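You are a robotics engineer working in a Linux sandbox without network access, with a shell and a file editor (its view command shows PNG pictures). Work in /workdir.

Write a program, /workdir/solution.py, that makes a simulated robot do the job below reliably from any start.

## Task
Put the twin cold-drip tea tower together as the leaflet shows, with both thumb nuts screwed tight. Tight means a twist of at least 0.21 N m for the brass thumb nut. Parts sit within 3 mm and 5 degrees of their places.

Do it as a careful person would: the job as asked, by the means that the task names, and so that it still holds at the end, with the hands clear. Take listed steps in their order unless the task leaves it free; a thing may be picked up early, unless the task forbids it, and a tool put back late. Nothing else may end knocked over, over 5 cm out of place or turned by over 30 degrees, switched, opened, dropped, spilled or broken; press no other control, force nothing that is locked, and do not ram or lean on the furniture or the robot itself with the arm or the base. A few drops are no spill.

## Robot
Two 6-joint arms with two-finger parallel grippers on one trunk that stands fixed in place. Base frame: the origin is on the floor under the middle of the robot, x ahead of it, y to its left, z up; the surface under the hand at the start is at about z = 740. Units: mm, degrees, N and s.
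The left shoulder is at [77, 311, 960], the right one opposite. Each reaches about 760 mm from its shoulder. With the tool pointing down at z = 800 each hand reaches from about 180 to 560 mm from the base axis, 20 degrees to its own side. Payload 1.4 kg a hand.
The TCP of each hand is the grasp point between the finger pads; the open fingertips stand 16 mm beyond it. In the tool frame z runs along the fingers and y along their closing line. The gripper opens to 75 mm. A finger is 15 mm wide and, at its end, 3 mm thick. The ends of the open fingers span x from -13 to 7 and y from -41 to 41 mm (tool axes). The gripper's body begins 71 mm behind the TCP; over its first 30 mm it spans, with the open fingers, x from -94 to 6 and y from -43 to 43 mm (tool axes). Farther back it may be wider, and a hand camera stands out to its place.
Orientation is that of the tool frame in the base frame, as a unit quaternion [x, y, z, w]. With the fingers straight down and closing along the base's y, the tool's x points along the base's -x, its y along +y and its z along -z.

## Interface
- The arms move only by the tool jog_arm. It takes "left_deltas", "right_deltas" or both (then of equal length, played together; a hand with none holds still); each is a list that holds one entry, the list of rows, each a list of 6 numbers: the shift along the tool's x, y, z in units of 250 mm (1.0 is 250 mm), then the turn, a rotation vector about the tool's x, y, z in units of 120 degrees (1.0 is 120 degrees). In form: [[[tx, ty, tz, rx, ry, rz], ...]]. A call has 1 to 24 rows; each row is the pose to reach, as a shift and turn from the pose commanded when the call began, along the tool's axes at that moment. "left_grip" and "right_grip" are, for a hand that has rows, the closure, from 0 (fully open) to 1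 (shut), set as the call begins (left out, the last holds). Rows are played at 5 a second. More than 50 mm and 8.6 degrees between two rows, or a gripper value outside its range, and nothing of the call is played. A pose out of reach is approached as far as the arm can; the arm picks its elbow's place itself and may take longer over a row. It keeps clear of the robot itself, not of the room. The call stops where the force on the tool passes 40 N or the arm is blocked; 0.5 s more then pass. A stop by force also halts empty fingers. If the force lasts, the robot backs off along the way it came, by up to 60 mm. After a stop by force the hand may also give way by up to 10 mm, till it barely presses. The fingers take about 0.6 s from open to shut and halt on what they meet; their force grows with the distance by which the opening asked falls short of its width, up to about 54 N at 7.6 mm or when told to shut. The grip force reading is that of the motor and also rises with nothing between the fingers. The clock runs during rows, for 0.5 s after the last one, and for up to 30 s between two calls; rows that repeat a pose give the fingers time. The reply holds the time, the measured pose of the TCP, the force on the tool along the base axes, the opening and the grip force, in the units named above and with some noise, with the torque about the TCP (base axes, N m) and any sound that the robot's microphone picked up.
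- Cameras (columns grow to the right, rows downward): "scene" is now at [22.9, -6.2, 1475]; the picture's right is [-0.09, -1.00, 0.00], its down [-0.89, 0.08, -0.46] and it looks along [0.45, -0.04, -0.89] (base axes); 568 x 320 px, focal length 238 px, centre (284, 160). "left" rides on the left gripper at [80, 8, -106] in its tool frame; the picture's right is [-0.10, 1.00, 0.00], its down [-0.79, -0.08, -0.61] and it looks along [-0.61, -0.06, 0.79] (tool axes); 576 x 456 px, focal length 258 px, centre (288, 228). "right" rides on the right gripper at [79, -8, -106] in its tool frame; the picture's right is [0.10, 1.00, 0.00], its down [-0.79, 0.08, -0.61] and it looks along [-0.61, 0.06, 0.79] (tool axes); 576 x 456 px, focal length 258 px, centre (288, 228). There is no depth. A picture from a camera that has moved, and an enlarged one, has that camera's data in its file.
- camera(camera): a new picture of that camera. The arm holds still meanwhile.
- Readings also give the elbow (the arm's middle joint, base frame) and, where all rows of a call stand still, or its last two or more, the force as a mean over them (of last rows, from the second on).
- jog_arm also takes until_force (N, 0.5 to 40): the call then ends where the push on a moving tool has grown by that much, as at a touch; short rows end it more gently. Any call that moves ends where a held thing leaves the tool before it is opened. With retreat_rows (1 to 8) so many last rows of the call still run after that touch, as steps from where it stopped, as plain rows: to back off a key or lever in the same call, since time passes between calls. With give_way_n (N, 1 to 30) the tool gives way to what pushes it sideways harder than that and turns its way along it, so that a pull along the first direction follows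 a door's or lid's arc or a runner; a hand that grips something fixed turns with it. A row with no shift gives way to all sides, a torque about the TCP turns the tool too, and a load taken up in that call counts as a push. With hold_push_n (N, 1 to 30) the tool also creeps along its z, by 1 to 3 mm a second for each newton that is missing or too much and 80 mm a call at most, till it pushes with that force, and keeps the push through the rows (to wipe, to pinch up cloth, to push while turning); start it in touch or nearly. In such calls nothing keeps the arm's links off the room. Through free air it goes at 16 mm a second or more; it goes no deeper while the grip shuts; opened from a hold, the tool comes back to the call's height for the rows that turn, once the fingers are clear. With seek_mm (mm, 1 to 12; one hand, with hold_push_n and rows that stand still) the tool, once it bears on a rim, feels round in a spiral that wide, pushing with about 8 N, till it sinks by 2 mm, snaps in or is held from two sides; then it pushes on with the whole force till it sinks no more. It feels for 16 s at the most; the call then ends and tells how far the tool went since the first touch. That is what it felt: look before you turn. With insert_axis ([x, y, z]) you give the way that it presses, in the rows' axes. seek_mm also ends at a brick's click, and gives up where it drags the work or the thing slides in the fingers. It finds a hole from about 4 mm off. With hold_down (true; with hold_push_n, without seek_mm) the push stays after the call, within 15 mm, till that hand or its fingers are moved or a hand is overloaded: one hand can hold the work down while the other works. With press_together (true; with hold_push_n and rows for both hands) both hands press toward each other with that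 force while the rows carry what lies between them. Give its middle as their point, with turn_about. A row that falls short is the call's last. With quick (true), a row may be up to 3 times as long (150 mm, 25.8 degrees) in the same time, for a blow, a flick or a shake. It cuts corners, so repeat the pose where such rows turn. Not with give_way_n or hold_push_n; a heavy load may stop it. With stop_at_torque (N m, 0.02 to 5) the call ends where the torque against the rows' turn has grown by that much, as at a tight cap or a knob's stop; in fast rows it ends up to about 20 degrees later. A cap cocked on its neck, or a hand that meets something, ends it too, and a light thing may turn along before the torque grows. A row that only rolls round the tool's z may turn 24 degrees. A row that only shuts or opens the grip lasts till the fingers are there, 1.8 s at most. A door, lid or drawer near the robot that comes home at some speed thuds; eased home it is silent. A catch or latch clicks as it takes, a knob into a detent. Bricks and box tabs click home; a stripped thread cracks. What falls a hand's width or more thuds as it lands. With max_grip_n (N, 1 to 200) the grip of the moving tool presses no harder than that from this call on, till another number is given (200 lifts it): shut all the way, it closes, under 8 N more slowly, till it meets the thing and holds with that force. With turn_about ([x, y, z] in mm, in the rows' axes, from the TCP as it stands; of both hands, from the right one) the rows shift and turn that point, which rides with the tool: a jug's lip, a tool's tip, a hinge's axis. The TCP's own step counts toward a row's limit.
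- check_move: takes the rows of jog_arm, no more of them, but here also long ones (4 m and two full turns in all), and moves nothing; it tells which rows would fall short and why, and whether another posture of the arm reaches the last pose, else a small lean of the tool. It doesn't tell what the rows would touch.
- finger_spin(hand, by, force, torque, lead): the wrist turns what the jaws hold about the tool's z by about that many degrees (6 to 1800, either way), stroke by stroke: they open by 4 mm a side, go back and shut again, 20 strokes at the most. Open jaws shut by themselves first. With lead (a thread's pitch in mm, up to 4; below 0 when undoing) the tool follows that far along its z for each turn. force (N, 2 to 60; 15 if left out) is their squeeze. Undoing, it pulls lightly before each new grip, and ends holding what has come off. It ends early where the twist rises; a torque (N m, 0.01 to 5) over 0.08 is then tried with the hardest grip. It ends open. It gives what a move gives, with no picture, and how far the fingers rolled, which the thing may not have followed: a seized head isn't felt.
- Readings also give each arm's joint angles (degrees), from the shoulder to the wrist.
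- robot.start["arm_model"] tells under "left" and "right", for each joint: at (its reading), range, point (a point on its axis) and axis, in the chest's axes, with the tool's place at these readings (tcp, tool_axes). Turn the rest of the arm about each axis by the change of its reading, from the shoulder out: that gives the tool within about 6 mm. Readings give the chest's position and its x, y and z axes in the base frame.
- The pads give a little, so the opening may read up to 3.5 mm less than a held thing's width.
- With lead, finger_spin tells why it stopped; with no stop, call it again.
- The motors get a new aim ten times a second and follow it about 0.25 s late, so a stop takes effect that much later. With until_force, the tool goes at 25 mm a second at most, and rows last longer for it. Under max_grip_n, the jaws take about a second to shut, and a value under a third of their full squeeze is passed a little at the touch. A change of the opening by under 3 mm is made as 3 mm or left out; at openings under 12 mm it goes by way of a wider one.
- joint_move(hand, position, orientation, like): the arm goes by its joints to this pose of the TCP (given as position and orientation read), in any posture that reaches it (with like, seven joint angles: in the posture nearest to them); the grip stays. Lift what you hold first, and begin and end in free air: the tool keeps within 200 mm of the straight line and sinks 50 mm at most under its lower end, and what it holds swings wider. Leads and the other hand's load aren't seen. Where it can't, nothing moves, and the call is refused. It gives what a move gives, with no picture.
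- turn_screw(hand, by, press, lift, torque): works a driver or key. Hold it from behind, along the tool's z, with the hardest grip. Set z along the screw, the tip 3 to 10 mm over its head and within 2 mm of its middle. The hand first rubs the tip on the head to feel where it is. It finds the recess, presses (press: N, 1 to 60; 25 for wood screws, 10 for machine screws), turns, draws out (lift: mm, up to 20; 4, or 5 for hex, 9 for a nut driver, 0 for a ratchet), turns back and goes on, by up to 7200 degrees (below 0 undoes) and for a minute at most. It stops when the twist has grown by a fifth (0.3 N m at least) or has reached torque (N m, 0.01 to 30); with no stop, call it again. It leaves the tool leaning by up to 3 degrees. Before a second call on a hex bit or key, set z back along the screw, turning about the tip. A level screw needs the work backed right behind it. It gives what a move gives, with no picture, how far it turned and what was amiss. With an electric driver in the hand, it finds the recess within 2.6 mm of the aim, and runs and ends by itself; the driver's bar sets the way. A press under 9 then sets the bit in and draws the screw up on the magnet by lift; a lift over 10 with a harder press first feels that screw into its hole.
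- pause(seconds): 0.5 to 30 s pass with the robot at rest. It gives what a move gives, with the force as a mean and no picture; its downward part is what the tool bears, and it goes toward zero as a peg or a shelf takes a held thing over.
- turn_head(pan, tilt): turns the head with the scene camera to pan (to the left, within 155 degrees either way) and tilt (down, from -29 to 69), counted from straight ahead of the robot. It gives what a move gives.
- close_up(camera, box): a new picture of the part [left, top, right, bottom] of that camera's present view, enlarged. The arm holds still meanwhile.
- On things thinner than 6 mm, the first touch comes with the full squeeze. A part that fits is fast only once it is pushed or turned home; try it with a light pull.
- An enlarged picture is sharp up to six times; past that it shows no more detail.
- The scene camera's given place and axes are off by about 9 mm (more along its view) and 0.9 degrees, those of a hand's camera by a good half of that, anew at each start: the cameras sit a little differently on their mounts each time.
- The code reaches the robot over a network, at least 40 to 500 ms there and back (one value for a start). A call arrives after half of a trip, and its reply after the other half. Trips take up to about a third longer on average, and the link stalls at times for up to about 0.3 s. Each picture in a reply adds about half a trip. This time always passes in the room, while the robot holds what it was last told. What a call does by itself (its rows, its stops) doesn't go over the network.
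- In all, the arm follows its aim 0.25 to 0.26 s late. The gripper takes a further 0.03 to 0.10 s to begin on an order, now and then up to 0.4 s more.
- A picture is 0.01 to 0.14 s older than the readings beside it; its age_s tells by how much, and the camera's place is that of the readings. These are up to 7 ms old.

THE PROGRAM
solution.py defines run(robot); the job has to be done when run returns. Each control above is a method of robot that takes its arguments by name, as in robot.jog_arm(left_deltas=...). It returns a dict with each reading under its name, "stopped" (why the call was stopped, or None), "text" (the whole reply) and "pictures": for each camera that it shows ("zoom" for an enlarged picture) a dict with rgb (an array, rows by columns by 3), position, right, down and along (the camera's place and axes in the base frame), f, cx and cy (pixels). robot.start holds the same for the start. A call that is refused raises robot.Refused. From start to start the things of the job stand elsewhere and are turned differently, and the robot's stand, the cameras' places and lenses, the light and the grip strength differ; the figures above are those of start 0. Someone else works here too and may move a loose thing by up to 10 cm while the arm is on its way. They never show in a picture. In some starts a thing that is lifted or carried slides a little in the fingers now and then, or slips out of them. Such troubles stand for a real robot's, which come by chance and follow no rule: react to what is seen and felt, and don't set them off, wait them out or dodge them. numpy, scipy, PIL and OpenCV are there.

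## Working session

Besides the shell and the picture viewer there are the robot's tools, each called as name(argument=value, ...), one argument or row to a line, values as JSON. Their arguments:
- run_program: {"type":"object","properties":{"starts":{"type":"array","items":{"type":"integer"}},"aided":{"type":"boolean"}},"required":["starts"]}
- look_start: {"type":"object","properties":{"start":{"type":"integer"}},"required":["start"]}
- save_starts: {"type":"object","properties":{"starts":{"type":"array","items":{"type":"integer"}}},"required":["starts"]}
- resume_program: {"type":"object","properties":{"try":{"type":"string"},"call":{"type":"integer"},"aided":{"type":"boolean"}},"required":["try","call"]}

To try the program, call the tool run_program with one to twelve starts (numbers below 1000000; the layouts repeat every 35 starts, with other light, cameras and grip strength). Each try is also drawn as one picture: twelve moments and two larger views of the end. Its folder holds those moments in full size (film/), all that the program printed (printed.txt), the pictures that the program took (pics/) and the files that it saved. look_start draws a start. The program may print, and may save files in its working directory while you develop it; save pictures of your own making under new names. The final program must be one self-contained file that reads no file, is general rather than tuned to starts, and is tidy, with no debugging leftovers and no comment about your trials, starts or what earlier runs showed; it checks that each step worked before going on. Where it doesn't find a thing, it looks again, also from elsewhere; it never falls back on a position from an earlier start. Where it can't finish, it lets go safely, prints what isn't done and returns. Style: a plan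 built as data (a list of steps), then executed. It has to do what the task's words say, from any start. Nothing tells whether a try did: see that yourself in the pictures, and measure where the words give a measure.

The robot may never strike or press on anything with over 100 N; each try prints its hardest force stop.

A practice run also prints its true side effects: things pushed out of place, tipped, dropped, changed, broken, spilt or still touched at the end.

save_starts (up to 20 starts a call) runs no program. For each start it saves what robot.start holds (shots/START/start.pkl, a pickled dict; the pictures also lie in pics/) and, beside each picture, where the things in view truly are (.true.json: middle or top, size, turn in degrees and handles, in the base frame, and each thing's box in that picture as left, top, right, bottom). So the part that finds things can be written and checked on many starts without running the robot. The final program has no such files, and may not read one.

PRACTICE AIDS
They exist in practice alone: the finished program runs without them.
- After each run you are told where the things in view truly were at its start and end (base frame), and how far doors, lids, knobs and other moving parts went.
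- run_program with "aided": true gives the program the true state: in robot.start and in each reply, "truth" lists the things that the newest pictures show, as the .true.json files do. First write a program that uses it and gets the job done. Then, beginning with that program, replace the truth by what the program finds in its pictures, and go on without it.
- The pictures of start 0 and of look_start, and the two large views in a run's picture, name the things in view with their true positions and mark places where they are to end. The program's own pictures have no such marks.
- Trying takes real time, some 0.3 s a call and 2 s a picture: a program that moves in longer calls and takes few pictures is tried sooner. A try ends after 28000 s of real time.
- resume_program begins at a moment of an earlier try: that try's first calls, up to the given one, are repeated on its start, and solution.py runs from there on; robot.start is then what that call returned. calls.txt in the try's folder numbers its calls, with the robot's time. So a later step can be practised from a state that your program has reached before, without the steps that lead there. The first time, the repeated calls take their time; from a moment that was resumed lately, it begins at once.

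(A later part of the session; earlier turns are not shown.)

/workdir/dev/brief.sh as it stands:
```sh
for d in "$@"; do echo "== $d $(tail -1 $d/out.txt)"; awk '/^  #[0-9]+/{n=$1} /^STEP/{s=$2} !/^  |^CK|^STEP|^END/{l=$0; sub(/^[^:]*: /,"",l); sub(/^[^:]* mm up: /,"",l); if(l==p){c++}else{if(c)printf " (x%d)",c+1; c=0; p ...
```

run_program(
  starts=[252,253,254,255,256,257,259,262,264,265,267,276],
  aided=true,
)

```text
start 252: the program ran to its end; ended at 2031 s after 891 calls; force stops 0; side effects: none; picture: runs/035_start252/film.png
truly, at the start (base frame, mm): slate tower base middle [409.0, 149.0, 872.0], turned -178.0 degrees; walnut shelf middle [223.0, 417.0, 758.0], turned -95.0 degrees; walnut shelf middle [313.0, 410.0, 758.0], turned -95.0 degrees; bamboo spacer middle [423.0, 478.0, 798.0], turned -93.0 degrees; bamboo spacer middle [416.0, 358.0, 798.0], turned -93.0 degrees; glass flask middle [260.0, -343.0, 779.0], turned 92.0 degrees; amber leaf chamber middle [556.0, -347.0, 776.0], turned 45.0 degrees; steel filter middle [534.0, 7.0, 774.0], turned -118.0 degrees; blue water tank middle [450.0, 19.0, 786.0], turned 155.0 degrees; walnut lid middle [219.0, 40.0, 749.0], turned -2.0 degrees; drip needle middle [476.0, 355.0, 790.0], turned -93.0 degrees; bamboo spacer middle [420.0, 418.0, 798.0], turned -93.0 degrees; bamboo spacer middle [413.0, 298.0, 798.0], turned -93.0 degrees; glass flask middle [356.0, -141.0, 779.0], turned -78.0 degrees; amber leaf chamber middle [609.0, -94.0, 776.0], turned 69.0 degrees; steel filter middle [252.0, -255.0, 774.0], turned 16.0 degrees
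truly, at the end (base frame, mm): slate tower base middle [409.0, 150.0, 872.0], turned -178.0 degrees; walnut shelf middle [409.0, 150.0, 980.0], turned -178.0 degrees; walnut shelf middle [408.0, 150.0, 868.0], turned -177.0 degrees; bamboo spacer middle [297.0, 145.0, 924.0], turned -133.0 degrees; bamboo spacer middle [521.0, 154.0, 812.0], turned -116.0 degrees; glass flask middle [363.0, 148.0, 796.0], turned 86.0 degrees; amber leaf chamber middle [363.0, 149.0, 890.0], turned 153.0 degrees; steel filter middle [453.0, 153.0, 913.0], turned -115.0 degrees; blue water tank middle [453.0, 152.0, 1012.0], turned 141.0 degrees; walnut lid middle [364.0, 147.0, 1060.0], turned -106.0 degrees; drip needle middle [454.0, 150.0, 1040.0], turned -87.0 degrees; bamboo spacer middle [521.0, 154.0, 924.0], turned -102.0 degrees; bamboo spacer middle [297.0, 145.0, 812.0], turned -133.0 degrees; glass flask middle [453.0, 151.0, 796.0], turned 0.0 degrees; amber leaf chamber middle [453.0, 153.0, 890.0], turned 120.0 degrees; blue water tank middle [364.0, 149.0, 1012.0], turned 44.0 degrees

start 253: the program ran to its end; ended at 1853 s after 936 calls; force stops 0; side effects: none; picture: runs/035_start253/film.png
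truly, at the start (base frame, mm): slate tower base middle [400.0, -40.0, 872.0], turned -90.0 degrees; walnut shelf middle [242.0, 221.0, 758.0], turned -95.0 degrees; walnut shelf middle [360.0, 305.0, 758.0], turned 89.0 degrees; bamboo spacer middle [459.0, 357.0, 798.0], turned -80.0 degrees; bamboo spacer middle [480.0, 239.0, 798.0], turned -80.0 degrees; glass flask middle [527.0, -22.0, 779.0], turned 133.0 degrees; amber leaf chamber middle [685.0, -245.0, 776.0], turned -99.0 degrees; steel filter middle [519.0, -150.0, 774.0], turned 152.0 degrees; blue water tank middle [286.0, 8.0, 786.0], turned 2.0 degrees; walnut lid middle [343.0, -233.0, 749.0], turned -164.0 degrees; drip needle middle [539.0, 250.0, 790.0], turned -80.0 degrees; bamboo spacer middle [469.0, 298.0, 798.0], turned -80.0 degrees; bamboo spacer middle [491.0, 180.0, 798.0], turned -80.0 degrees; glass flask middle [271.0, -513.0, 779.0], turned 28.0 degrees; amber leaf chamber middle [282.0, -387.0, 776.0], turned 172.0 degrees; steel filter middle [243.0, -76.0, 774.0], turned 19.0 degrees
truly, at the end (base frame, mm): slate tower base middle [400.0, -40.0, 872.0], turned -90.0 degrees; walnut shelf middle [399.0, -40.0, 868.0], turned -90.0 degrees; walnut shelf middle [400.0, -40.0, 980.0], turned -90.0 degrees; bamboo spacer middle [399.0, -152.0, 924.0], turned -164.0 degrees; bamboo spacer middle [400.0, 72.0, 812.0], turned -119.0 degrees; glass flask middle [400.0, 4.0, 796.0], turned -165.0 degrees; amber leaf chamber middle [399.0, 5.0, 890.0], turned -55.0 degrees; steel filter middle [399.0, 6.0, 913.0], turned 152.0 degrees; blue water tank middle [399.0, -85.0, 1012.0], turned -28.0 degrees; walnut lid middle [398.0, 5.0, 1060.0], turned -179.0 degrees; drip needle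 middle [398.0, 5.0, 1040.0], turned -149.0 degrees; bamboo spacer middle [400.0, 72.0, 924.0], turned -135.0 degrees; bamboo spacer middle [400.0, -152.0, 812.0], turned -135.0 degrees; glass flask middle [400.0, -85.0, 796.0], turned 104.0 degrees; amber leaf chamber middle [399.0, -85.0, 890.0], turned -173.0 degrees; steel filter middle [400.0, -85.0, 913.0], turned 78.0 degrees

start 254: the program ran to its end; ended at 2057 s after 1002 calls; force stops 0; side effects: none; picture: runs/035_start254/film.png
truly, at the start (base frame, mm): slate tower base middle [481.0, 57.0, 872.0], turned 73.0 degrees; walnut shelf middle [286.0, 401.0, 758.0], turned -90.0 degrees; walnut shelf middle [376.0, 402.0, 758.0], turned -90.0 degrees; bamboo spacer middle [536.0, 493.0, 798.0], turned -113.0 degrees; bamboo spacer middle [488.0, 383.0, 798.0], turned -113.0 degrees; glass flask middle [435.0, -237.0, 779.0], turned 94.0 degrees; amber leaf chamber middle [390.0, -466.0, 776.0], turned 163.0 degrees; steel filter middle [330.0, -260.0, 774.0], turned -6.0 degrees; blue water tank middle [434.0, -141.0, 786.0], turned 105.0 degrees; walnut lid middle [306.0, -356.0, 749.0], turned -71.0 degrees; drip needle middle [544.0, 359.0, 790.0], turned -113.0 degrees; bamboo spacer middle [512.0, 438.0, 798.0], turned -113.0 degrees; bamboo spacer middle [465.0, 328.0, 798.0], turned -113.0 degrees; glass flask middle [474.0, -475.0, 779.0], turned -86.0 degrees; amber leaf chamber middle [602.0, -218.0, 776.0], turned -56.0 degrees; steel filter middle [290.0, -19.0, 774.0], turned 12.0 degrees
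truly, at the end (base frame, mm): slate tower base middle [480.0, 57.0, 872.0], turned 73.0 degrees; walnut shelf middle [481.0, 58.0, 868.0], turned -107.0 degrees; walnut shelf middle [479.0, 57.0, 980.0], turned -107.0 degrees; bamboo spacer middle [448.0, -50.0, 924.0], turned -137.0 degrees; bamboo spacer middle [448.0, -50.0, 812.0], turned -166.0 degrees; glass flask middle [466.0, 15.0, 796.0], turned -118.0 degrees; amber leaf chamber middle [467.0, 15.0, 890.0], turned -121.0 degrees; steel filter middle [466.0, 14.0, 913.0], turned 23.0 degrees; blue water tank middle [492.0, 100.0, 1012.0], turned 88.0 degrees; walnut lid middle [465.0, 15.0, 1060.0], turned 34.0 degrees; drip needle middle [465.0, 15.0, 1040.0], turned 179.0 degrees; bamboo spacer middle [512.0, 165.0, 924.0], turned -136.0 degrees; bamboo spacer middle [512.0, 165.0, 812.0], turned -134.0 degrees; glass flask middle [493.0, 101.0, 796.0], turned -43.0 degrees; amber leaf chamber middle [493.0, 100.0, 890.0], turned -13.0 degrees; steel filter middle [491.0, 101.0, 913.0], turned 70.0 degrees

start 255: the program ran to its end; ended at 2169 s after 1038 calls; force stops 0; side effects: none; picture: runs/035_start255/film.png
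truly, at the start (base frame, mm): slate tower base middle [351.0, -92.0, 872.0], turned -103.0 degrees; walnut shelf middle [277.0, 255.0, 758.0], turned -90.0 degrees; walnut shelf middle [367.0, 256.0, 758.0], turned -90.0 degrees; bamboo spacer middle [459.0, 290.0, 798.0], turned -84.0 degrees; bamboo spacer middle [471.0, 171.0, 798.0], turned -84.0 degrees; glass flask middle [532.0, -39.0, 779.0], turned 96.0 degrees; amber leaf chamber middle [608.0, -430.0, 776.0], turned 96.0 degrees; steel filter middle [333.0, -313.0, 774.0], turned 95.0 degrees; walnut lid middle [266.0, -433.0, 749.0], turned -140.0 degrees; drip needle middle [531.0, 177.0, 790.0], turned -84.0 degrees; bamboo spacer middle [465.0, 231.0, 798.0], turned -84.0 degrees; bamboo spacer middle [477.0, 111.0, 798.0], turned -84.0 degrees; glass flask middle [390.0, -575.0, 779.0], turned 171.0 degrees; amber leaf chamber middle [544.0, -583.0, 763.0], turned 3.0 degrees; steel filter middle [482.0, -144.0, 774.0], turned 171.0 degrees; blue water tank middle [426.0, -348.0, 786.0], turned 31.0 degrees
truly, at the end (base frame, mm): slate tower base middle [351.0, -92.0, 872.0], turned -103.0 degrees; walnut shelf middle [351.0, -93.0, 980.0], turned -103.0 degrees; walnut shelf middle [351.0, -92.0, 868.0], turned -103.0 degrees; bamboo spacer middle [326.0, -201.0, 924.0], turned -178.0 degrees; bamboo spacer middle [327.0, -201.0, 812.0], turned -148.0 degrees; glass flask middle [361.0, -50.0, 796.0], turned 113.0 degrees; amber leaf chamber middle [360.0, -49.0, 890.0], turned -172.0 degrees; steel filter middle [341.0, -134.0, 913.0], turned 143.0 degrees; blue water tank middle [341.0, -137.0, 1012.0], turned -69.0 degrees; walnut lid middle [341.0, -137.0, 1060.0], turned -17.0 degrees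; drip needle middle [363.0, -49.0, 1040.0], turned -148.0 degrees; bamboo spacer middle [376.0, 17.0, 812.0], turned -133.0 degrees; bamboo spacer middle [376.0, 17.0, 924.0], turned -117.0 degrees; glass flask middle [343.0, -135.0, 796.0], turned -68.0 degrees; amber leaf chamber middle [341.0, -135.0, 890.0], turned 157.0 degrees; steel filter middle [360.0, -48.0, 913.0], turned 173.0 degrees

start 256: the program ran to its end; ended at 877 s after 588 calls; force stops 0; side effects: none; picture: runs/035_start256/film.png
truly, at the start (base frame, mm): slate tower base middle [472.0, -17.0, 872.0], turned 93.0 degrees; walnut shelf middle [336.0, 320.0, 758.0], turned -94.0 degrees; walnut shelf middle [425.0, 314.0, 758.0], turned -94.0 degrees; bamboo spacer middle [510.0, 358.0, 798.0], turned -92.0 degrees; bamboo spacer middle [505.0, 238.0, 798.0], turned -92.0 degrees; glass flask middle [595.0, -150.0, 779.0], turned 27.0 degrees; amber leaf chamber middle [451.0, -410.0, 776.0], turned 167.0 degrees; steel filter middle [359.0, -369.0, 774.0], turned -171.0 degrees; blue water tank middle [617.0, 42.0, 786.0], turned -75.0 degrees; walnut lid middle [337.0, -469.0, 749.0], turned -88.0 degrees; drip needle middle [565.0, 236.0, 790.0], turned -92.0 degrees; bamboo spacer middle [508.0, 298.0, 798.0], turned -92.0 degrees; bamboo spacer middle [503.0, 178.0, 798.0], turned -92.0 degrees; glass flask middle [469.0, -304.0, 779.0], turned 23.0 degrees; amber leaf chamber middle [653.0, -497.0, 776.0], turned -156.0 degrees; steel filter middle [310.0, -233.0, 774.0], turned -118.0 degrees
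truly, at the end (base frame, mm): slate tower base middle [472.0, -17.0, 872.0], turned 93.0 degrees; walnut shelf middle [471.0, -17.0, 868.0], turned 93.0 degrees; walnut shelf middle [423.0, 310.0, 758.0], turned -94.0 degrees; bamboo spacer middle [510.0, 358.0, 798.0], turned -92.0 degrees; bamboo spacer middle [467.0, 95.0, 812.0], turned -117.0 degrees; glass flask middle [471.0, 27.0, 796.0], turned 70.0 degrees; amber leaf chamber middle [473.0, -61.0, 890.0], turned -130.0 degrees; steel filter middle [359.0, -369.0, 774.0], turned -171.0 degrees; blue water tank middle [351.0, -101.0, 786.0], turned -60.0 degrees; walnut lid middle [337.0, -469.0, 749.0], turned -88.0 degrees; drip needle middle [565.0, 236.0, 790.0], turned -92.0 degrees; bamboo spacer middle [508.0, 298.0, 798.0], turned -92.0 degrees; bamboo spacer middle [477.0, -128.0, 812.0], turned -132.0 degrees; glass flask middle [475.0, -62.0, 796.0], turned 71.0 degrees; amber leaf chamber middle [631.0, -374.0, 763.0], turned -9.0 degrees; steel filter middle [310.0, -233.0, 774.0], turned -118.0 degrees

start 257: the program ran to its end; ended at 2170 s after 982 calls; force stops 0; side effects: none; picture: runs/035_start257/film.png
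truly, at the start (base frame, mm): slate tower base middle [375.0, -119.0, 872.0], turned -87.0 degrees; walnut shelf middle [258.0, 186.0, 758.0], turned -95.0 degrees; walnut shelf middle [347.0, 178.0, 758.0], turned -95.0 degrees; bamboo spacer middle [439.0, 267.0, 798.0], turned -78.0 degrees; bamboo spacer middle [464.0, 150.0, 798.0], turned -78.0 degrees; glass flask middle [236.0, -308.0, 779.0], turned -133.0 degrees; amber leaf chamber middle [590.0, -570.0, 776.0], turned 156.0 degrees; steel filter middle [241.0, -186.0, 774.0], turned 136.0 degrees; blue water tank middle [511.0, -177.0, 786.0], turned 127.0 degrees; walnut lid middle [314.0, -634.0, 749.0], turned -15.0 degrees; drip needle middle [523.0, 163.0, 790.0], turned -78.0 degrees; bamboo spacer middle [452.0, 209.0, 798.0], turned -78.0 degrees; bamboo spacer middle [477.0, 91.0, 798.0], turned -78.0 degrees; glass flask middle [276.0, -535.0, 779.0], turned -153.0 degrees; amber leaf chamber middle [395.0, -621.0, 776.0], turned 161.0 degrees; steel filter middle [240.0, -403.0, 774.0], turned 162.0 degrees
truly, at the end (base frame, mm): slate tower base middle [375.0, -119.0, 872.0], turned -87.0 degrees; walnut shelf middle [375.0, -120.0, 868.0], turned -87.0 degrees; walnut shelf middle [376.0, -119.0, 980.0], turned -87.0 degrees; bamboo spacer middle [369.0, -7.0, 924.0], turned -146.0 degrees; bamboo spacer middle [381.0, -230.0, 812.0], turned -72.0 degrees; glass flask middle [374.0, -74.0, 796.0], turned -145.0 degrees; amber leaf chamber middle [372.0, -74.0, 890.0], turned -126.0 degrees; steel filter middle [378.0, -163.0, 913.0], turned 170.0 degrees; blue water tank middle [373.0, -74.0, 1012.0], turned 98.0 degrees; walnut lid middle [377.0, -163.0, 1060.0], turned 108.0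 degrees; drip needle middle [377.0, -163.0, 1040.0], turned -147.0 degrees; bamboo spacer middle [381.0, -231.0, 924.0], turned -87.0 degrees; bamboo spacer middle [369.0, -7.0, 812.0], turned -102.0 degrees; glass flask middle [378.0, -163.0, 796.0], turned -150.0 degrees; amber leaf chamber middle [377.0, -164.0, 890.0], turned -95.0 degrees; steel filter middle [374.0, -74.0, 913.0], turned -89.0 degrees

start 259: the program ran to its end; ended at 2365 s after 1027 calls; force stops 0; side effects: none; picture: runs/035_start259/film.png
truly, at the start (base frame, mm): slate tower base middle [350.0, -140.0, 872.0], turned -90.0 degrees; walnut shelf middle [269.0, 188.0, 758.0], turned -84.0 degrees; walnut shelf middle [359.0, 197.0, 758.0], turned -84.0 degrees; bamboo spacer middle [453.0, 274.0, 798.0], turned -93.0 degrees; bamboo spacer middle [447.0, 154.0, 798.0], turned -93.0 degrees; glass flask middle [518.0, -385.0, 779.0], turned -92.0 degrees; amber leaf chamber middle [573.0, -468.0, 776.0], turned 82.0 degrees; steel filter middle [181.0, -287.0, 774.0], turned -133.0 degrees; blue water tank middle [504.0, -290.0, 786.0], turned 102.0 degrees; walnut lid middle [227.0, -443.0, 749.0], turned -151.0 degrees; drip needle middle [507.0, 151.0, 790.0], turned -93.0 degrees; bamboo spacer middle [450.0, 214.0, 798.0], turned -93.0 degrees; bamboo spacer middle [444.0, 94.0, 798.0], turned -93.0 degrees; glass flask middle [324.0, -422.0, 779.0], turned 62.0 degrees; amber leaf chamber middle [488.0, -518.0, 776.0], turned 72.0 degrees; steel filter middle [199.0, -108.0, 774.0], turned -165.0 degrees
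truly, at the end (base frame, mm): slate tower base middle [350.0, -140.0, 872.0], turned -90.0 degrees; walnut shelf middle [349.0, -140.0, 868.0], turned -90.0 degrees; walnut shelf middle [349.0, -140.0, 980.0], turned -90.0 degrees; bamboo spacer middle [349.0, -252.0, 924.0], turned -165.0 degrees; bamboo spacer middle [349.0, -28.0, 812.0], turned -133.0 degrees; glass flask middle [350.0, -97.0, 796.0], turned -63.0 degrees; amber leaf chamber middle [350.0, -95.0, 890.0], turned 172.0 degrees; steel filter middle [351.0, -186.0, 913.0], turned 31.0 degrees; blue water tank middle [349.0, -184.0, 1012.0], turned -95.0 degrees; walnut lid middle [349.0, -186.0, 1060.0], turned -2.0 degrees; drip needle middle [348.0, -96.0, 1040.0], turned -150.0 degrees; bamboo spacer middle [350.0, -28.0, 924.0], turned -150.0 degrees; bamboo spacer middle [350.0, -252.0, 812.0], turned -60.0 degrees; glass flask middle [350.0, -185.0, 796.0], turned 105.0 degrees; amber leaf chamber middle [349.0, -185.0, 890.0], turned 67.0 degrees; steel filter middle [350.0, -96.0, 913.0], turned 165.0 degrees

start 262: the program ran to its end; ended at 2435 s after 996 calls; force stops 0; side effects: none; picture: runs/035_start262/film.png
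truly, at the start (base frame, mm): slate tower base middle [458.0, 9.0, 872.0], turned -87.0 degrees; walnut shelf middle [279.0, 335.0, 758.0], turned -81.0 degrees; walnut shelf middle [368.0, 349.0, 758.0], turned -81.0 degrees; bamboo spacer middle [462.0, 391.0, 798.0], turned -89.0 degrees; bamboo spacer middle [464.0, 271.0, 798.0], turned -89.0 degrees; glass flask middle [311.0, -123.0, 779.0], turned -149.0 degrees; amber leaf chamber middle [684.0, -355.0, 776.0], turned 83.0 degrees; steel filter middle [435.0, -189.0, 774.0], turned -118.0 degrees; blue water tank middle [284.0, -16.0, 786.0], turned 26.0 degrees; walnut lid middle [337.0, -256.0, 749.0], turned -81.0 degrees; drip needle middle [524.0, 272.0, 790.0], turned -89.0 degrees; bamboo spacer middle [463.0, 331.0, 798.0], turned -89.0 degrees; bamboo spacer middle [465.0, 211.0, 798.0], turned -89.0 degrees; glass flask middle [594.0, -12.0, 779.0], turned -35.0 degrees; amber leaf chamber middle [257.0, -434.0, 776.0], turned -13.0 degrees; steel filter middle [302.0, -513.0, 774.0], turned 22.0 degrees
truly, at the end (base frame, mm): slate tower base middle [458.0, 9.0, 872.0], turned -87.0 degrees; walnut shelf middle [458.0, 8.0, 980.0], turned -87.0 degrees; walnut shelf middle [458.0, 9.0, 868.0], turned -87.0 degrees; bamboo spacer middle [452.0, 121.0, 924.0], turned -131.0 degrees; bamboo spacer middle [452.0, 121.0, 812.0], turned -116.0 degrees; glass flask middle [455.0, 53.0, 796.0], turned -176.0 degrees; amber leaf chamber middle [455.0, 53.0, 890.0], turned 102.0 degrees; steel filter middle [460.0, -35.0, 913.0], turned -146.0 degrees; blue water tank middle [454.0, 54.0, 1012.0], turned 90.0 degrees; walnut lid middle [460.0, -37.0, 1060.0], turned -32.0 degrees; drip needle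 middle [461.0, -37.0, 1040.0], turned -101.0 degrees; bamboo spacer middle [464.0, -102.0, 924.0], turned -161.0 degrees; bamboo spacer middle [464.0, -103.0, 812.0], turned -131.0 degrees; glass flask middle [461.0, -35.0, 796.0], turned -62.0 degrees; amber leaf chamber middle [461.0, -35.0, 890.0], turned 49.0 degrees; steel filter middle [454.0, 54.0, 913.0], turned 160.0 degrees

start 264: the program ran to its end; ended at 2151 s after 988 calls; force stops 0; side effects: none; picture: runs/035_start264/film.png
truly, at the start (base frame, mm): slate tower base middle [440.0, -42.0, 872.0], turned -25.0 degrees; walnut shelf middle [207.0, 211.0, 758.0], turned -90.0 degrees; walnut shelf middle [297.0, 211.0, 758.0], turned -90.0 degrees; bamboo spacer middle [488.0, 355.0, 798.0], turned -115.0 degrees; bamboo spacer middle [437.0, 246.0, 798.0], turned -115.0 degrees; glass flask middle [298.0, -289.0, 779.0], turned 45.0 degrees; amber leaf chamber middle [468.0, -208.0, 776.0], turned -163.0 degrees; steel filter middle [397.0, -351.0, 774.0], turned 170.0 degrees; blue water tank middle [575.0, -346.0, 786.0], turned 92.0 degrees; walnut lid middle [238.0, -491.0, 749.0], turned -72.0 degrees; bamboo spacer middle [463.0, 300.0, 798.0], turned -115.0 degrees; bamboo spacer middle [412.0, 191.0, 798.0], turned -115.0 degrees; glass flask middle [378.0, -625.0, 779.0], turned -134.0 degrees; amber leaf chamber middle [383.0, -259.0, 776.0], turned -100.0 degrees; steel filter middle [221.0, -387.0, 774.0], turned -121.0 degrees; blue water tank middle [330.0, -402.0, 786.0], turned 5.0 degrees
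truly, at the end (base frame, mm): slate tower base middle [439.0, -42.0, 872.0], turned -25.0 degrees; walnut shelf middle [439.0, -42.0, 980.0], turned 155.0 degrees; walnut shelf middle [439.0, -42.0, 868.0], turned -25.0 degrees; bamboo spacer middle [540.0, -90.0, 924.0], turned -130.0 degrees; bamboo spacer middle [338.0, 6.0, 812.0], turned -175.0 degrees; glass flask middle [399.0, -22.0, 796.0], turned 64.0 degrees; amber leaf chamber middle [479.0, -61.0, 890.0], turned -128.0 degrees; blue water tank middle [479.0, -61.0, 1012.0], turned 156.0 degrees; walnut lid middle [399.0, -23.0, 1060.0], turned 68.0 degrees; drip needle middle [478.0, -60.0, 1040.0], turned -114.0 degrees; bamboo spacer middle [339.0, 6.0, 924.0], turned -160.0 degrees; bamboo spacer middle [540.0, -90.0, 812.0], turned -101.0 degrees; glass flask middle [479.0, -61.0, 796.0], turned -10.0 degrees; amber leaf chamber middle [398.0, -22.0, 890.0], turned -35.0 degrees; blue water tank middle [398.0, -24.0, 1012.0], turned 110.0 degrees; walnut lid middle [478.0, -60.0, 1060.0], turned 27.0 degrees

start 265: the program ran to its end; ended at 508 s after 243 calls; force stops 0; side effects: drip shelf0 is still touched; picture: runs/035_start265/film.png
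truly, at the start (base frame, mm): slate tower base middle [490.0, -31.0, 872.0], turned -17.0 degrees; walnut shelf middle [309.0, 215.0, 758.0], turned -89.0 degrees; walnut shelf middle [399.0, 217.0, 758.0], turned -89.0 degrees; bamboo spacer middle [519.0, 311.0, 798.0], turned -97.0 degrees; bamboo spacer middle [506.0, 192.0, 798.0], turned -97.0 degrees; glass flask middle [530.0, -183.0, 779.0], turned -152.0 degrees; amber leaf chamber middle [598.0, -625.0, 776.0], turned -179.0 degrees; steel filter middle [318.0, -393.0, 774.0], turned -90.0 degrees; blue water tank middle [430.0, -621.0, 786.0], turned 108.0 degrees; walnut lid middle [331.0, -554.0, 749.0], turned 71.0 degrees; drip needle middle [565.0, 185.0, 790.0], turned -97.0 degrees; bamboo spacer middle [512.0, 252.0, 798.0], turned -97.0 degrees; bamboo spacer middle [499.0, 132.0, 798.0], turned -97.0 degrees; glass flask middle [367.0, -260.0, 779.0], turned 51.0 degrees; amber leaf chamber middle [602.0, -508.0, 767.0], turned -17.0 degrees; steel filter middle [616.0, -232.0, 774.0], turned 43.0 degrees
truly, at the end (base frame, mm): slate tower base middle [490.0, -31.0, 872.0], turned -17.0 degrees; walnut shelf middle [487.0, -30.0, 1017.0], turned 163.0 degrees; walnut shelf middle [399.0, 217.0, 758.0], turned -89.0 degrees; bamboo spacer middle [519.0, 311.0, 798.0], turned -97.0 degrees; bamboo spacer middle [383.0, 2.0, 812.0], turned -137.0 degrees; glass flask middle [533.0, -44.0, 796.0], turned -124.0 degrees; amber leaf chamber middle [598.0, -625.0, 776.0], turned -179.0 degrees; blue water tank middle [430.0, -621.0, 786.0], turned 108.0 degrees; walnut lid middle [331.0, -554.0, 749.0], turned 71.0 degrees; drip needle middle [565.0, 185.0, 790.0], turned -97.0 degrees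; bamboo spacer middle [512.0, 252.0, 798.0], turned -97.0 degrees; bamboo spacer middle [597.0, -65.0, 812.0], turned -78.0 degrees; glass flask middle [447.0, -19.0, 796.0], turned -177.0 degrees; steel filter middle [616.0, -232.0, 774.0], turned 43.0 degrees; blue water tank middle [605.0, -420.0, 786.0], turned 143.0 degrees; walnut lid middle [423.0, -497.0, 749.0], turned -32.0 degrees

start 267: the program ran to its end; ended at 2557 s after 1027 calls; force stops 0; side effects: none; picture: runs/035_start267/film.png
truly, at the start (base frame, mm): slate tower base middle [328.0, 47.0, 872.0], turned 91.0 degrees; walnut shelf middle [239.0, 342.0, 758.0], turned -85.0 degrees; walnut shelf middle [329.0, 350.0, 758.0], turned -85.0 degrees; bamboo spacer middle [477.0, 492.0, 798.0], turned -107.0 degrees; bamboo spacer middle [442.0, 377.0, 798.0], turned -107.0 degrees; glass flask middle [381.0, -262.0, 779.0], turned 107.0 degrees; amber leaf chamber middle [466.0, -60.0, 776.0], turned -102.0 degrees; steel filter middle [209.0, 54.0, 774.0], turned -112.0 degrees; blue water tank middle [609.0, -382.0, 786.0], turned 155.0 degrees; walnut lid middle [258.0, -315.0, 749.0], turned -91.0 degrees; drip needle middle [499.0, 360.0, 790.0], turned -107.0 degrees; bamboo spacer middle [460.0, 435.0, 798.0], turned -107.0 degrees; bamboo spacer middle [424.0, 320.0, 798.0], turned -107.0 degrees; glass flask middle [263.0, -173.0, 779.0], turned 88.0 degrees; amber leaf chamber middle [477.0, -508.0, 776.0], turned -71.0 degrees; steel filter middle [227.0, -245.0, 774.0], turned 93.0 degrees
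truly, at the end (base frame, mm): slate tower base middle [328.0, 47.0, 872.0], turned 91.0 degrees; walnut shelf middle [328.0, 46.0, 980.0], turned -89.0 degrees; walnut shelf middle [328.0, 46.0, 868.0], turned -89.0 degrees; bamboo spacer middle [326.0, 158.0, 924.0], turned -134.0 degrees; bamboo spacer middle [326.0, 159.0, 812.0], turned -163.0 degrees; glass flask middle [330.0, 1.0, 796.0], turned 107.0 degrees; amber leaf chamber middle [328.0, 2.0, 890.0], turned -116.0 degrees; steel filter middle [328.0, 2.0, 913.0], turned -66.0 degrees; blue water tank middle [329.0, 1.0, 1012.0], turned -100.0 degrees; walnut lid middle [328.0, 2.0, 1060.0], turned -45.0 degrees; drip needle middle [327.0, 1.0, 1040.0], turned -119.0 degrees; bamboo spacer middle [331.0, -66.0, 924.0], turned 121.0 degrees; bamboo spacer middle [330.0, -65.0, 812.0], turned -178.0 degrees; glass flask middle [327.0, 91.0, 796.0], turned 57.0 degrees; amber leaf chamber middle [327.0, 91.0, 890.0], turned 80.0 degrees; steel filter middle [327.0, 92.0, 913.0], turned 170.0 degrees

start 276: the program ran to its end; ended at 2269 s after 973 calls; force stops 0; side effects: none; picture: runs/035_start276/film.png
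truly, at the start (base frame, mm): slate tower base middle [491.0, 78.0, 872.0], turned -89.0 degrees; walnut shelf middle [271.0, 354.0, 758.0], turned -87.0 degrees; walnut shelf middle [361.0, 359.0, 758.0], turned -87.0 degrees; bamboo spacer middle [480.0, 461.0, 798.0], turned -98.0 degrees; bamboo spacer middle [464.0, 342.0, 798.0], turned -98.0 degrees; glass flask middle [685.0, -301.0, 779.0], turned -37.0 degrees; amber leaf chamber middle [496.0, -491.0, 776.0], turned -144.0 degrees; steel filter middle [304.0, -211.0, 774.0], turned 4.0 degrees; blue water tank middle [606.0, -110.0, 786.0], turned 167.0 degrees; walnut lid middle [279.0, -287.0, 749.0], turned 179.0 degrees; drip needle middle [523.0, 334.0, 790.0], turned -98.0 degrees; bamboo spacer middle [472.0, 402.0, 798.0], turned -98.0 degrees; bamboo spacer middle [456.0, 283.0, 798.0], turned -98.0 degrees; glass flask middle [322.0, -97.0, 779.0], turned 175.0 degrees; amber leaf chamber middle [369.0, -208.0, 776.0], turned -24.0 degrees; steel filter middle [379.0, -8.0, 774.0], turned 160.0 degrees
truly, at the end (base frame, mm): slate tower base middle [491.0, 78.0, 872.0], turned -89.0 degrees; walnut shelf middle [491.0, 79.0, 980.0], turned -90.0 degrees; walnut shelf middle [490.0, 78.0, 868.0], turned -89.0 degrees; bamboo spacer middle [489.0, 190.0, 924.0], turned -133.0 degrees; bamboo spacer middle [489.0, 190.0, 812.0], turned -119.0 degrees; glass flask middle [490.0, 122.0, 796.0], turned 39.0 degrees; amber leaf chamber middle [490.0, 124.0, 890.0], turned -23.0 degrees; steel filter middle [491.0, 32.0, 913.0], turned 68.0 degrees; blue water tank middle [490.0, 33.0, 1012.0], turned 151.0 degrees; walnut lid middle [489.0, 33.0, 1060.0], turned -134.0 degrees; drip needle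 middle [490.0, 33.0, 1040.0], turned -105.0 degrees; bamboo spacer middle [492.0, -34.0, 924.0], turned -149.0 degrees; bamboo spacer middle [492.0, -34.0, 812.0], turned -163.0 degrees; glass flask middle [490.0, 34.0, 796.0], turned -154.0 degrees; amber leaf chamber middle [490.0, 33.0, 890.0], turned -19.0 degrees; steel filter middle [490.0, 123.0, 913.0], turned 161.0 degrees
```

```bash
cd /workdir; bash dev/brief.sh runs/035_*; python3 dev/final.py runs/035_*
```

```text
== runs/035_start252 END [#891 t2031 real2492 cpu217 249MB]
  s23 #889 FINISHED
== runs/035_start253 END [#936 t1853 real2400 cpu215 270MB]
  s23 #933 FINISHED
== runs/035_start254 END [#1002 t2057 real2716 cpu251 245MB]
  s20 #847 something keeps the hand from the lid
  s23 #999 FINISHED
== runs/035_start255 END [#1038 t2169 real2833 cpu250 243MB]
  s16 #729 the fingers missed the nut
  s23 #1035 FINISHED
== runs/035_start256 END [#588 t877 real905 cpu99 258MB]
  s6 #254 a move is out of the left arm's reach (x2)
  s8 #420 stopped in row 5 (right hand): the held thing left the tool; the commanded pose is now the measured one
  s8 #440 no hand can take the chamber to its place (x11)
  s8 #586 GAVE UP
== runs/035_start257 END [#982 t2170 real2822 cpu243 239MB]
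  s7 #257 the fingers missed the chamber
  s23 #980 FINISHED
== runs/035_start259 END [#1027 t2364 real2943 cpu296 248MB]
  s10 #374 no hand can take the filter to its place
  s18 #759 stopped in row 7 (right hand): the held thing left the tool; the commanded pose is now the measured one
  s23 #1024 FINISHED
== runs/035_start262 END [#996 t2434 real2979 cpu263 248MB]
  s23 #994 FINISHED
== runs/035_start264 END [#988 t2151 real2800 cpu281 598MB]
  s23 #986 FINISHED
== runs/035_start265 END [#243 t508 real492 cpu38 252MB]
  s6 #231 a move is out of the right arm's reach
  s6 #231 a straight move is out of the right arm's reach (x11)
  s6 #231 GAVE UP
  s6 #231 Traceback (most recent call last):
  s6 #231 a straight move is out of the right arm's reach
  s6 #231 
== runs/035_start267 END [#1027 t2556 real2955 cpu276 255MB]
  s18 #707 the tank is not where it was
  s19 #749 the tank has moved (x2)
  s19 #775 stopped in row 6 (right hand): the held thing left the tool; the commanded pose is now the measured one
  s19 #798 stopped in row 7 (left hand): the held thing left the tool; the commanded pose is now the measured one
  s23 #1025 FINISHED
== runs/035_start276 END [#973 t2269 real2842 cpu244 244MB]
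  s23 #971 FINISHED
035_start252 base moved 1 | sp 1.1/0 1.1/0 0.1/0 1.1/0 | fl 1.1/0 1.1/0 | sh 1.0/0 0.0/0 | ch 1.7/0 1.2/0 | fi 1.7/0 2.1/0 | nu - - | ta 1.1/0 - | li - 1.4/0 | ne 1.6/0 -
035_start253 base moved 0 | sp 0.0/0 0.0/0 1.0/0 0.0/0 | fl 0.0/0 1.0/0 | sh 1.0/0 0.0/0 | ch 1.0/0 1.0/0 | fi 0.0/0 1.4/0 | nu - - | ta 1.0/0 - | li - 2.0/0 | ne - 2.0/0
035_start254 base moved 1 | sp 1.2/0 0.8/0 1.2/0 0.8/0 | fl 1.0/0 1.3/0 | sh 1.4/0 1.0/0 | ch 0.2/0 1.0/0 | fi 2.4/0 0.8/0 | nu - - | ta 1.2/0 - | li - 2.1/0 | ne - 2.1/0
035_start255 base moved 0 | sp 0.2/0 1.2/0 0.2/0 0.2/0 | fl 1.9/0 2.3/0 | sh 0.0/0 1.0/0 | ch 1.4/0 0.9/0 | fi 1.1/0 1.9/0 | nu - - | ta - 1.4/0 | li - 0.2/0 | ne 2.1/0 -
035_start256 base moved 0 | sp 0.9/0 0.9/0 0.2/8 0.9/10 | fl 0.6/0 1.6/0 | sh 0.0/0 1.0/3 | ch 1.6/0 - | fi - - | nu - - | ta - - | li - - | ne - -
035_start257 base moved 0 | sp 0.9/0 0.2/0 0.2/0 0.2/0 | fl 1.1/0 1.4/0 | sh 1.0/0 1.0/0 | ch 0.4/0 0.6/0 | fi 1.1/0 1.4/0 | nu - - | ta - 1.0/0 | li 1.0/0 - | ne 1.0/0 -
035_start259 base moved 0 | sp 0.0/0 1.0/0 1.0/0 0.0/0 | fl 0.0/0 2.0/0 | sh 1.0/0 1.0/0 | ch 1.0/0 0.0/0 | fi 1.4/0 1.0/0 | nu - - | ta 0.0/0 - | li 1.4/0 - | ne - 2.2/0
035_start262 base moved 0 | sp 0.2/0 0.2/0 0.9/0 0.2/0 | fl 1.1/0 1.1/0 | sh 0.0/0 1.0/0 | ch 1.1/0 1.1/0 | fi 1.0/0 1.6/0 | nu - - | ta - 1.6/0 | li 1.1/0 - | ne 1.2/0 -
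035_start264 base moved 1 | sp 0.8/0 0.8/0 0.8/0 1.6/0 | fl 0.8/0 1.3/0 | sh 0.0/0 0.0/0 | ch 0.8/0 1.0/0 | fi 1.3/0 2.3/0 | nu - - | ta 0.8/0 - | li - 0.8/0 | ne 2.1/0 -
035_start265 base moved 0 | sp 1.3/0 0.3/0 - - | fl 0.2/0 1.2/0 | sh - - | ch - - | fi - - | nu - - | ta - - | li - - | ne - -
035_start267 base moved 0 | sp 0.0/0 0.0/0 1.5/0 1.0/0 | fl 1.6/0 1.0/0 | sh 1.0/0 1.0/0 | ch 0.8/0 1.0/0 | fi 0.8/0 0.2/0 | nu - - | ta 1.6/0 - | li 0.8/0 - | ne 2.0/0 -
035_start276 base moved 0 | sp 1.0/0 0.0/0 1.0/0 0.0/0 | fl 2.0/0 1.0/0 | sh 1.0/0 1.0/0 | ch 1.8/0 1.0/0 | fi 1.3/0 0.2/0 | nu - - | ta 1.8/0 - | li 2.8/0 - | ne 1.8/0 -
```

```bash
cd /workdir; awk '/^STEP 6/,0' runs/035_start265/out.txt | grep -v "locate\|flipped" | cut -c1-230 | head -70; cat src/40_arm.py
```

```text
STEP 6 fit part: shelf at 0 mm along, 122 mm up
  #201 grasp right 6.57 7.78 [308.98 211.25 752.11] [14 56 6] 48.00 [75.54 0 18.01] [490.54 -36.43 862]
  #205 confirm sh:0.91/147 | sh:0.92/115
  #205 confirmed [0.02 -0.19 0.67 -0.35 0.14 -0.08]
  #208 at grasp [-2 -0.14 -0.63 0.04 -0.25 -0.19]
  #209 shut [-2.65 -1.24 -0.31 0.14 -0.28 0.03] 54.80
  #211 tower 2 0.86 146 [0.3 0.05 0 0 0 0.04]
  #215 sight sh:0.89/120 TW:0.84/182 | sh:0.78/151 TW:0.00/0
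  #215 doubt [0.95 1.03 0.99] grip change [2.55 -0.22 0.33 -0.65 0.09 -0.17]
  #215 head 0.25 0.07
  #223 sight sh:0.89/117 TW:0.86/190 | sh:0.82/149 TW:0.00/0
  #223 doubt [0.94 1.02 0.98] grip change [0.01 -0.66 -0.48 -0.1 -0.72 0.09]
  #223 head 0.25 0.07
  #223 hover 1.08 8.77 [-0.64 0.51 149.18 0.12 0.82 -0.19]
  #231 sight sh:0.89/118 TW:0.87/189 | sh:0.75/150 TW:0.00/0
  #231 doubt [0.93 1.01 0.97] grip change [0.24 -0.4 -0.26 -0.24 -0.69 0.1]
  #231 head 0.25 0.07
  #231 hover 3.11 8.20 [2.93 -0.45 149.2 -0.16 0.51 0.29]
fit part: shelf at 0 mm along, 122 mm up: a move is out of the right arm's reach
fit part: shelf at 0 mm along, 122 mm up: a straight move is out of the right arm's reach
fit part: shelf at 0 mm along, 122 mm up: a straight move is out of the right arm's reach
fit part: shelf at 0 mm along, 122 mm up: a straight move is out of the right arm's reach
fit part: shelf at 0 mm along, 122 mm up: a straight move is out of the right arm's reach
fit part: shelf at 0 mm along, 122 mm up: a straight move is out of the right arm's reach
fit part: shelf at 0 mm along, 122 mm up: a straight move is out of the right arm's reach
fit part: shelf at 0 mm along, 122 mm up: a straight move is out of the right arm's reach
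fit part: shelf at 0 mm along, 122 mm up: a straight move is out of the right arm's reach
fit part: shelf at 0 mm along, 122 mm up: a straight move is out of the right arm's reach
fit part: shelf at 0 mm along, 122 mm up: a straight move is out of the right arm's reach
fit part: shelf at 0 mm along, 122 mm up: a straight move is out of the right arm's reach
GAVE UP
Traceback (most recent call last):
  File "solution.py", line 2542, in run
    print('GAVE UP');free_hands(rig,PLAN[k]);break
                     ~~~~~~~~~~^^^^^^^^^^^^^
  File "solution.py", line 2416, in free_hands
    if entered(part, seat_of(rig, step), step) or not withdraw(rig, hand, seat_of(rig, step), step):
                                                      ~~~~~~~~^^^^^^^^^^^^^^^^^^^^^^^^^^^^^^^^^^^^^
  File "solution.py", line 2117, in withdraw
    rig.glide(hand, moved(seat, goal * UP) @ inverse(hand.grip), 4)
    ~~~~~~~~~^^^^^^^^^^^^^^^^^^^^^^^^^^^^^^^^^^^^^^^^^^^^^^^^^^^^^^
  File "solution.py", line 964, in glide
    raise Trouble(f"a straight move is out of the {hand.name} arm's reach")
<run_path>.Trouble: a straight move is out of the right arm's reach

END [#243 t508 real492 cpu38 252MB]


# ---------------------------------------------------------------------------- the arms

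LIMITS = np.array([[-148, -88, 24, -88, 6, -118], [173, 118, 175, 88, 174, 118]]) * DEG
AXES = (2, 1, 1, 1, 2, 0)
STRAIGHT = np.array([0, 0, 90, 0, 90, 0]) * DEG
FLANGE = shift(166.3, 0, -44) @ spin(1, 90 * DEG)
MASSES = np.array([0, 1.47, 0.98, 0.47, 0.4, 0.7])
MASS_CENTRES = np.array([(0, 0, 0), (0, 0, 132), (122, 0, 54), (55, 0, 0), (35, 0, 0), (80, 0, 0)])
FLEX = np.array([0, 0.04, 0.08, 0.2, 0.5, 0]) * DEG
SLOP = np.array([0, 0.05, 0, 0.08, 0.05, 0]) * DEG
STIFFNESS = np.array([80, 80, 80, 10, 10, 10.0])
PLAY = np.array([0.115, 0, 0, 0, 0, 0]) * DEG


class Linkage:
    """Kinematics of one arm as its motors count, and the calibrated way from there to the true pose."""

    def __init__(self, side):
        self.links = pose(at=[(60, 300 * side, 960), (20, 0, 0), (0, 0, 264), (245, 0, 60), (74, 0, 0), (0, 0, 0)])
        self.side, self.signs = side, np.array([-side, 1, 1, 1, side, -side])
        self.trunk, self.offsets, self.flex = np.eye(4), np.zeros(6), FLEX.copy()

    def steps(self, q):
        angles = (q - STRAIGHT) * self.signs
        return [self.links[j] @ spin(AXES[j], angles[..., j]) for j in range(6)]

    def frames(self, q):
        """Poses of the six links and the tool."""
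        return np.stack(list(itertools.accumulate(self.steps(q) + [FLANGE], np.matmul)), -3)

    def forward(self, q):
        return self.frames(q)[..., 6, :, :]

    def backward(self, T):
        """Joint angles for tool poses; not a number where a pose is out of reach."""
        wrist = (T @ inverse(FLANGE))
        x, y, z = np.moveaxis(wrist[..., :3, 3] - self.links[0, :3, 3], -1, 0)
        azimuth = np.arctan2(y, x)
        M = spin(2, -azimuth) @ wrist
        pitch = np.arctan2(-M[..., 2, 0], M[..., 0, 0])
        yaw, roll = np.arcsin(np.clip(M[..., 1, 0], -1, 1)), np.arctan2(-M[..., 1, 2], M[..., 1, 1])
        out, up = np.hypot(x, y) - 20 - 74 * np.cos(pitch), z + 74 * np.sin(pitch)
        upper, fore, span = 264, np.hypot(245, 60), np.hypot(out, up)
        with np.errstate(invalid="ignore", divide="ignore"):
            shoulder = np.arctan2(out, up) - np.arccos((upper ** 2 + span ** 2 - fore ** 2) / (2 * upper * span))
            elbow = np.pi + np.arctan2(60, 245) - np.arccos((upper ** 2 + fore ** 2 - span ** 2) / (2 * upper * fore))
        return np.stack([-self.side * azimuth, shoulder, elbow, pitch - shoulder - elbow + np.pi / 2,
                         np.pi / 2 + self.side * yaw, -self.side * roll], -1)

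    def weight_torques(self, q):
        frames = self.frames(q)[..., :6, :3, :]
        centres = (frames @ np.c_[MASS_CENTRES, np.ones(6)][..., None])[..., 0]
        beyond = np.triu(np.ones((6, 6))) * MASSES
        levers = beyond @ centres - beyond.sum(1)[:, None] * frames[..., 3]
        axes = (frames[..., :3] @ np.eye(3)[list(AXES)][..., None])[..., 0] * self.signs[:, None]
        return (axes * np.cross(levers, -9.81e-3 * UP)).sum(-1)

    def strain(self, q, force, moment=(0, 0, 0)):
        """How far the joints have to be aimed beyond their angles for the tool to exert a force and a moment (N m)."""
        frames = self.frames(q)
        axes = (frames[..., :6, :3, :3] @ np.eye(3)[list(AXES)][..., None])[..., 0] * self.signs[:, None]
        levers = (frames[..., 6:, :3, 3] - frames[..., :6, :3, 3]) / 1000
        return (axes * (np.cross(levers, force) + moment)).sum(-1) / STIFFNESS

    def true_angles(self, q, drift=0):
        torques = self.weight_torques(q)
        return q + self.offsets + self.flex * torques + SLOP * np.tanh(torques / 0.05) - PLAY * drift

    def true_frames(self, q, drift=0):
        return self.trunk @ self.frames(self.true_angles(q, drift))

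    def angles_for(self, T):
        """The motor angles that bring the tool truly to these poses."""
        wanted = self.backward(inverse(self.trunk) @ T)
        return 2 * wanted - self.offsets - self.true_angles(wanted - self.offsets)


def leeway(q):
    """Degrees to the nearest joint limit; less where the wrist comes close to the shoulder's upright axis."""
    upper, fore, last = np.moveaxis(np.cumsum(q[..., 1:4], -1), -1, 0)
    out = 20 + 264 * np.sin(upper) + 245 * np.sin(fore) - 60 * np.cos(fore) + 74 * np.sin(last)
    return np.nan_to_num(np.minimum(np.minimum(q - LIMITS[0], LIMITS[1] - q).min(-1) / DEG, (out - 70) / 3), nan=-99)


def finger_shape(side):
    """A finger in the tool frame with the gripper shut. Sections are (z, least x, most x, thickness)."""
    sections = [(16, -9, 6, 3), (-10, -24, 5, 7), (-36, -53, 5, 16), (-54, -94, 5, 25), (-68, -94, 5, 25)]
    shape = Shape()
    for pair in zip(sections, sections[1:]):
        shape.hull(np.array([(x, side * y, z) for z, x0, x1, thick in pair for x in (x0, x1) for y in (0, thick)], float))
    return shape


def hand_shape(side):
    """The gripper's body and motor, the camera's stalk and the camera."""
    shape = Shape().box((-94, 6), (-43, 43), (-90, -68)).box((-92, -16), (-29, 29), (-165, -90))
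    shape.box((-16, 72), (-12, 12), (-130, -118))
    return shape.hull(np.array([(x, side * y, z) for x, z in ((80, -104), (99, -124), (84, -138), (64, -118)) for y in (-12, 22)], float))


LINK_SHAPES = {
    1: Shape().box((-40, 40), (-45, 45), (-30, 300)),
    2: Shape().box((-35, 270), (-42, 42), (20, 98)),
    3: Shape().box((-30, 105), (-35, 35), (-35, 75)),
    4: Shape().box((-35, 40), (-32, 32), (-32, 32)),
}
DECK = Thing(Shape().box((-200, 166), (-402, 402), (850, 892)), np.eye(4))
TRUNK = Thing(Shape().box((-200, 161), (-434, 434), (788, 892)).box((-40, 40), (-40, 40), (890, 1440))
              .box((10, 110), (250, 350), (890, 1000)).box((10, 110), (-350, -250), (890, 1000)), np.eye(4))
```

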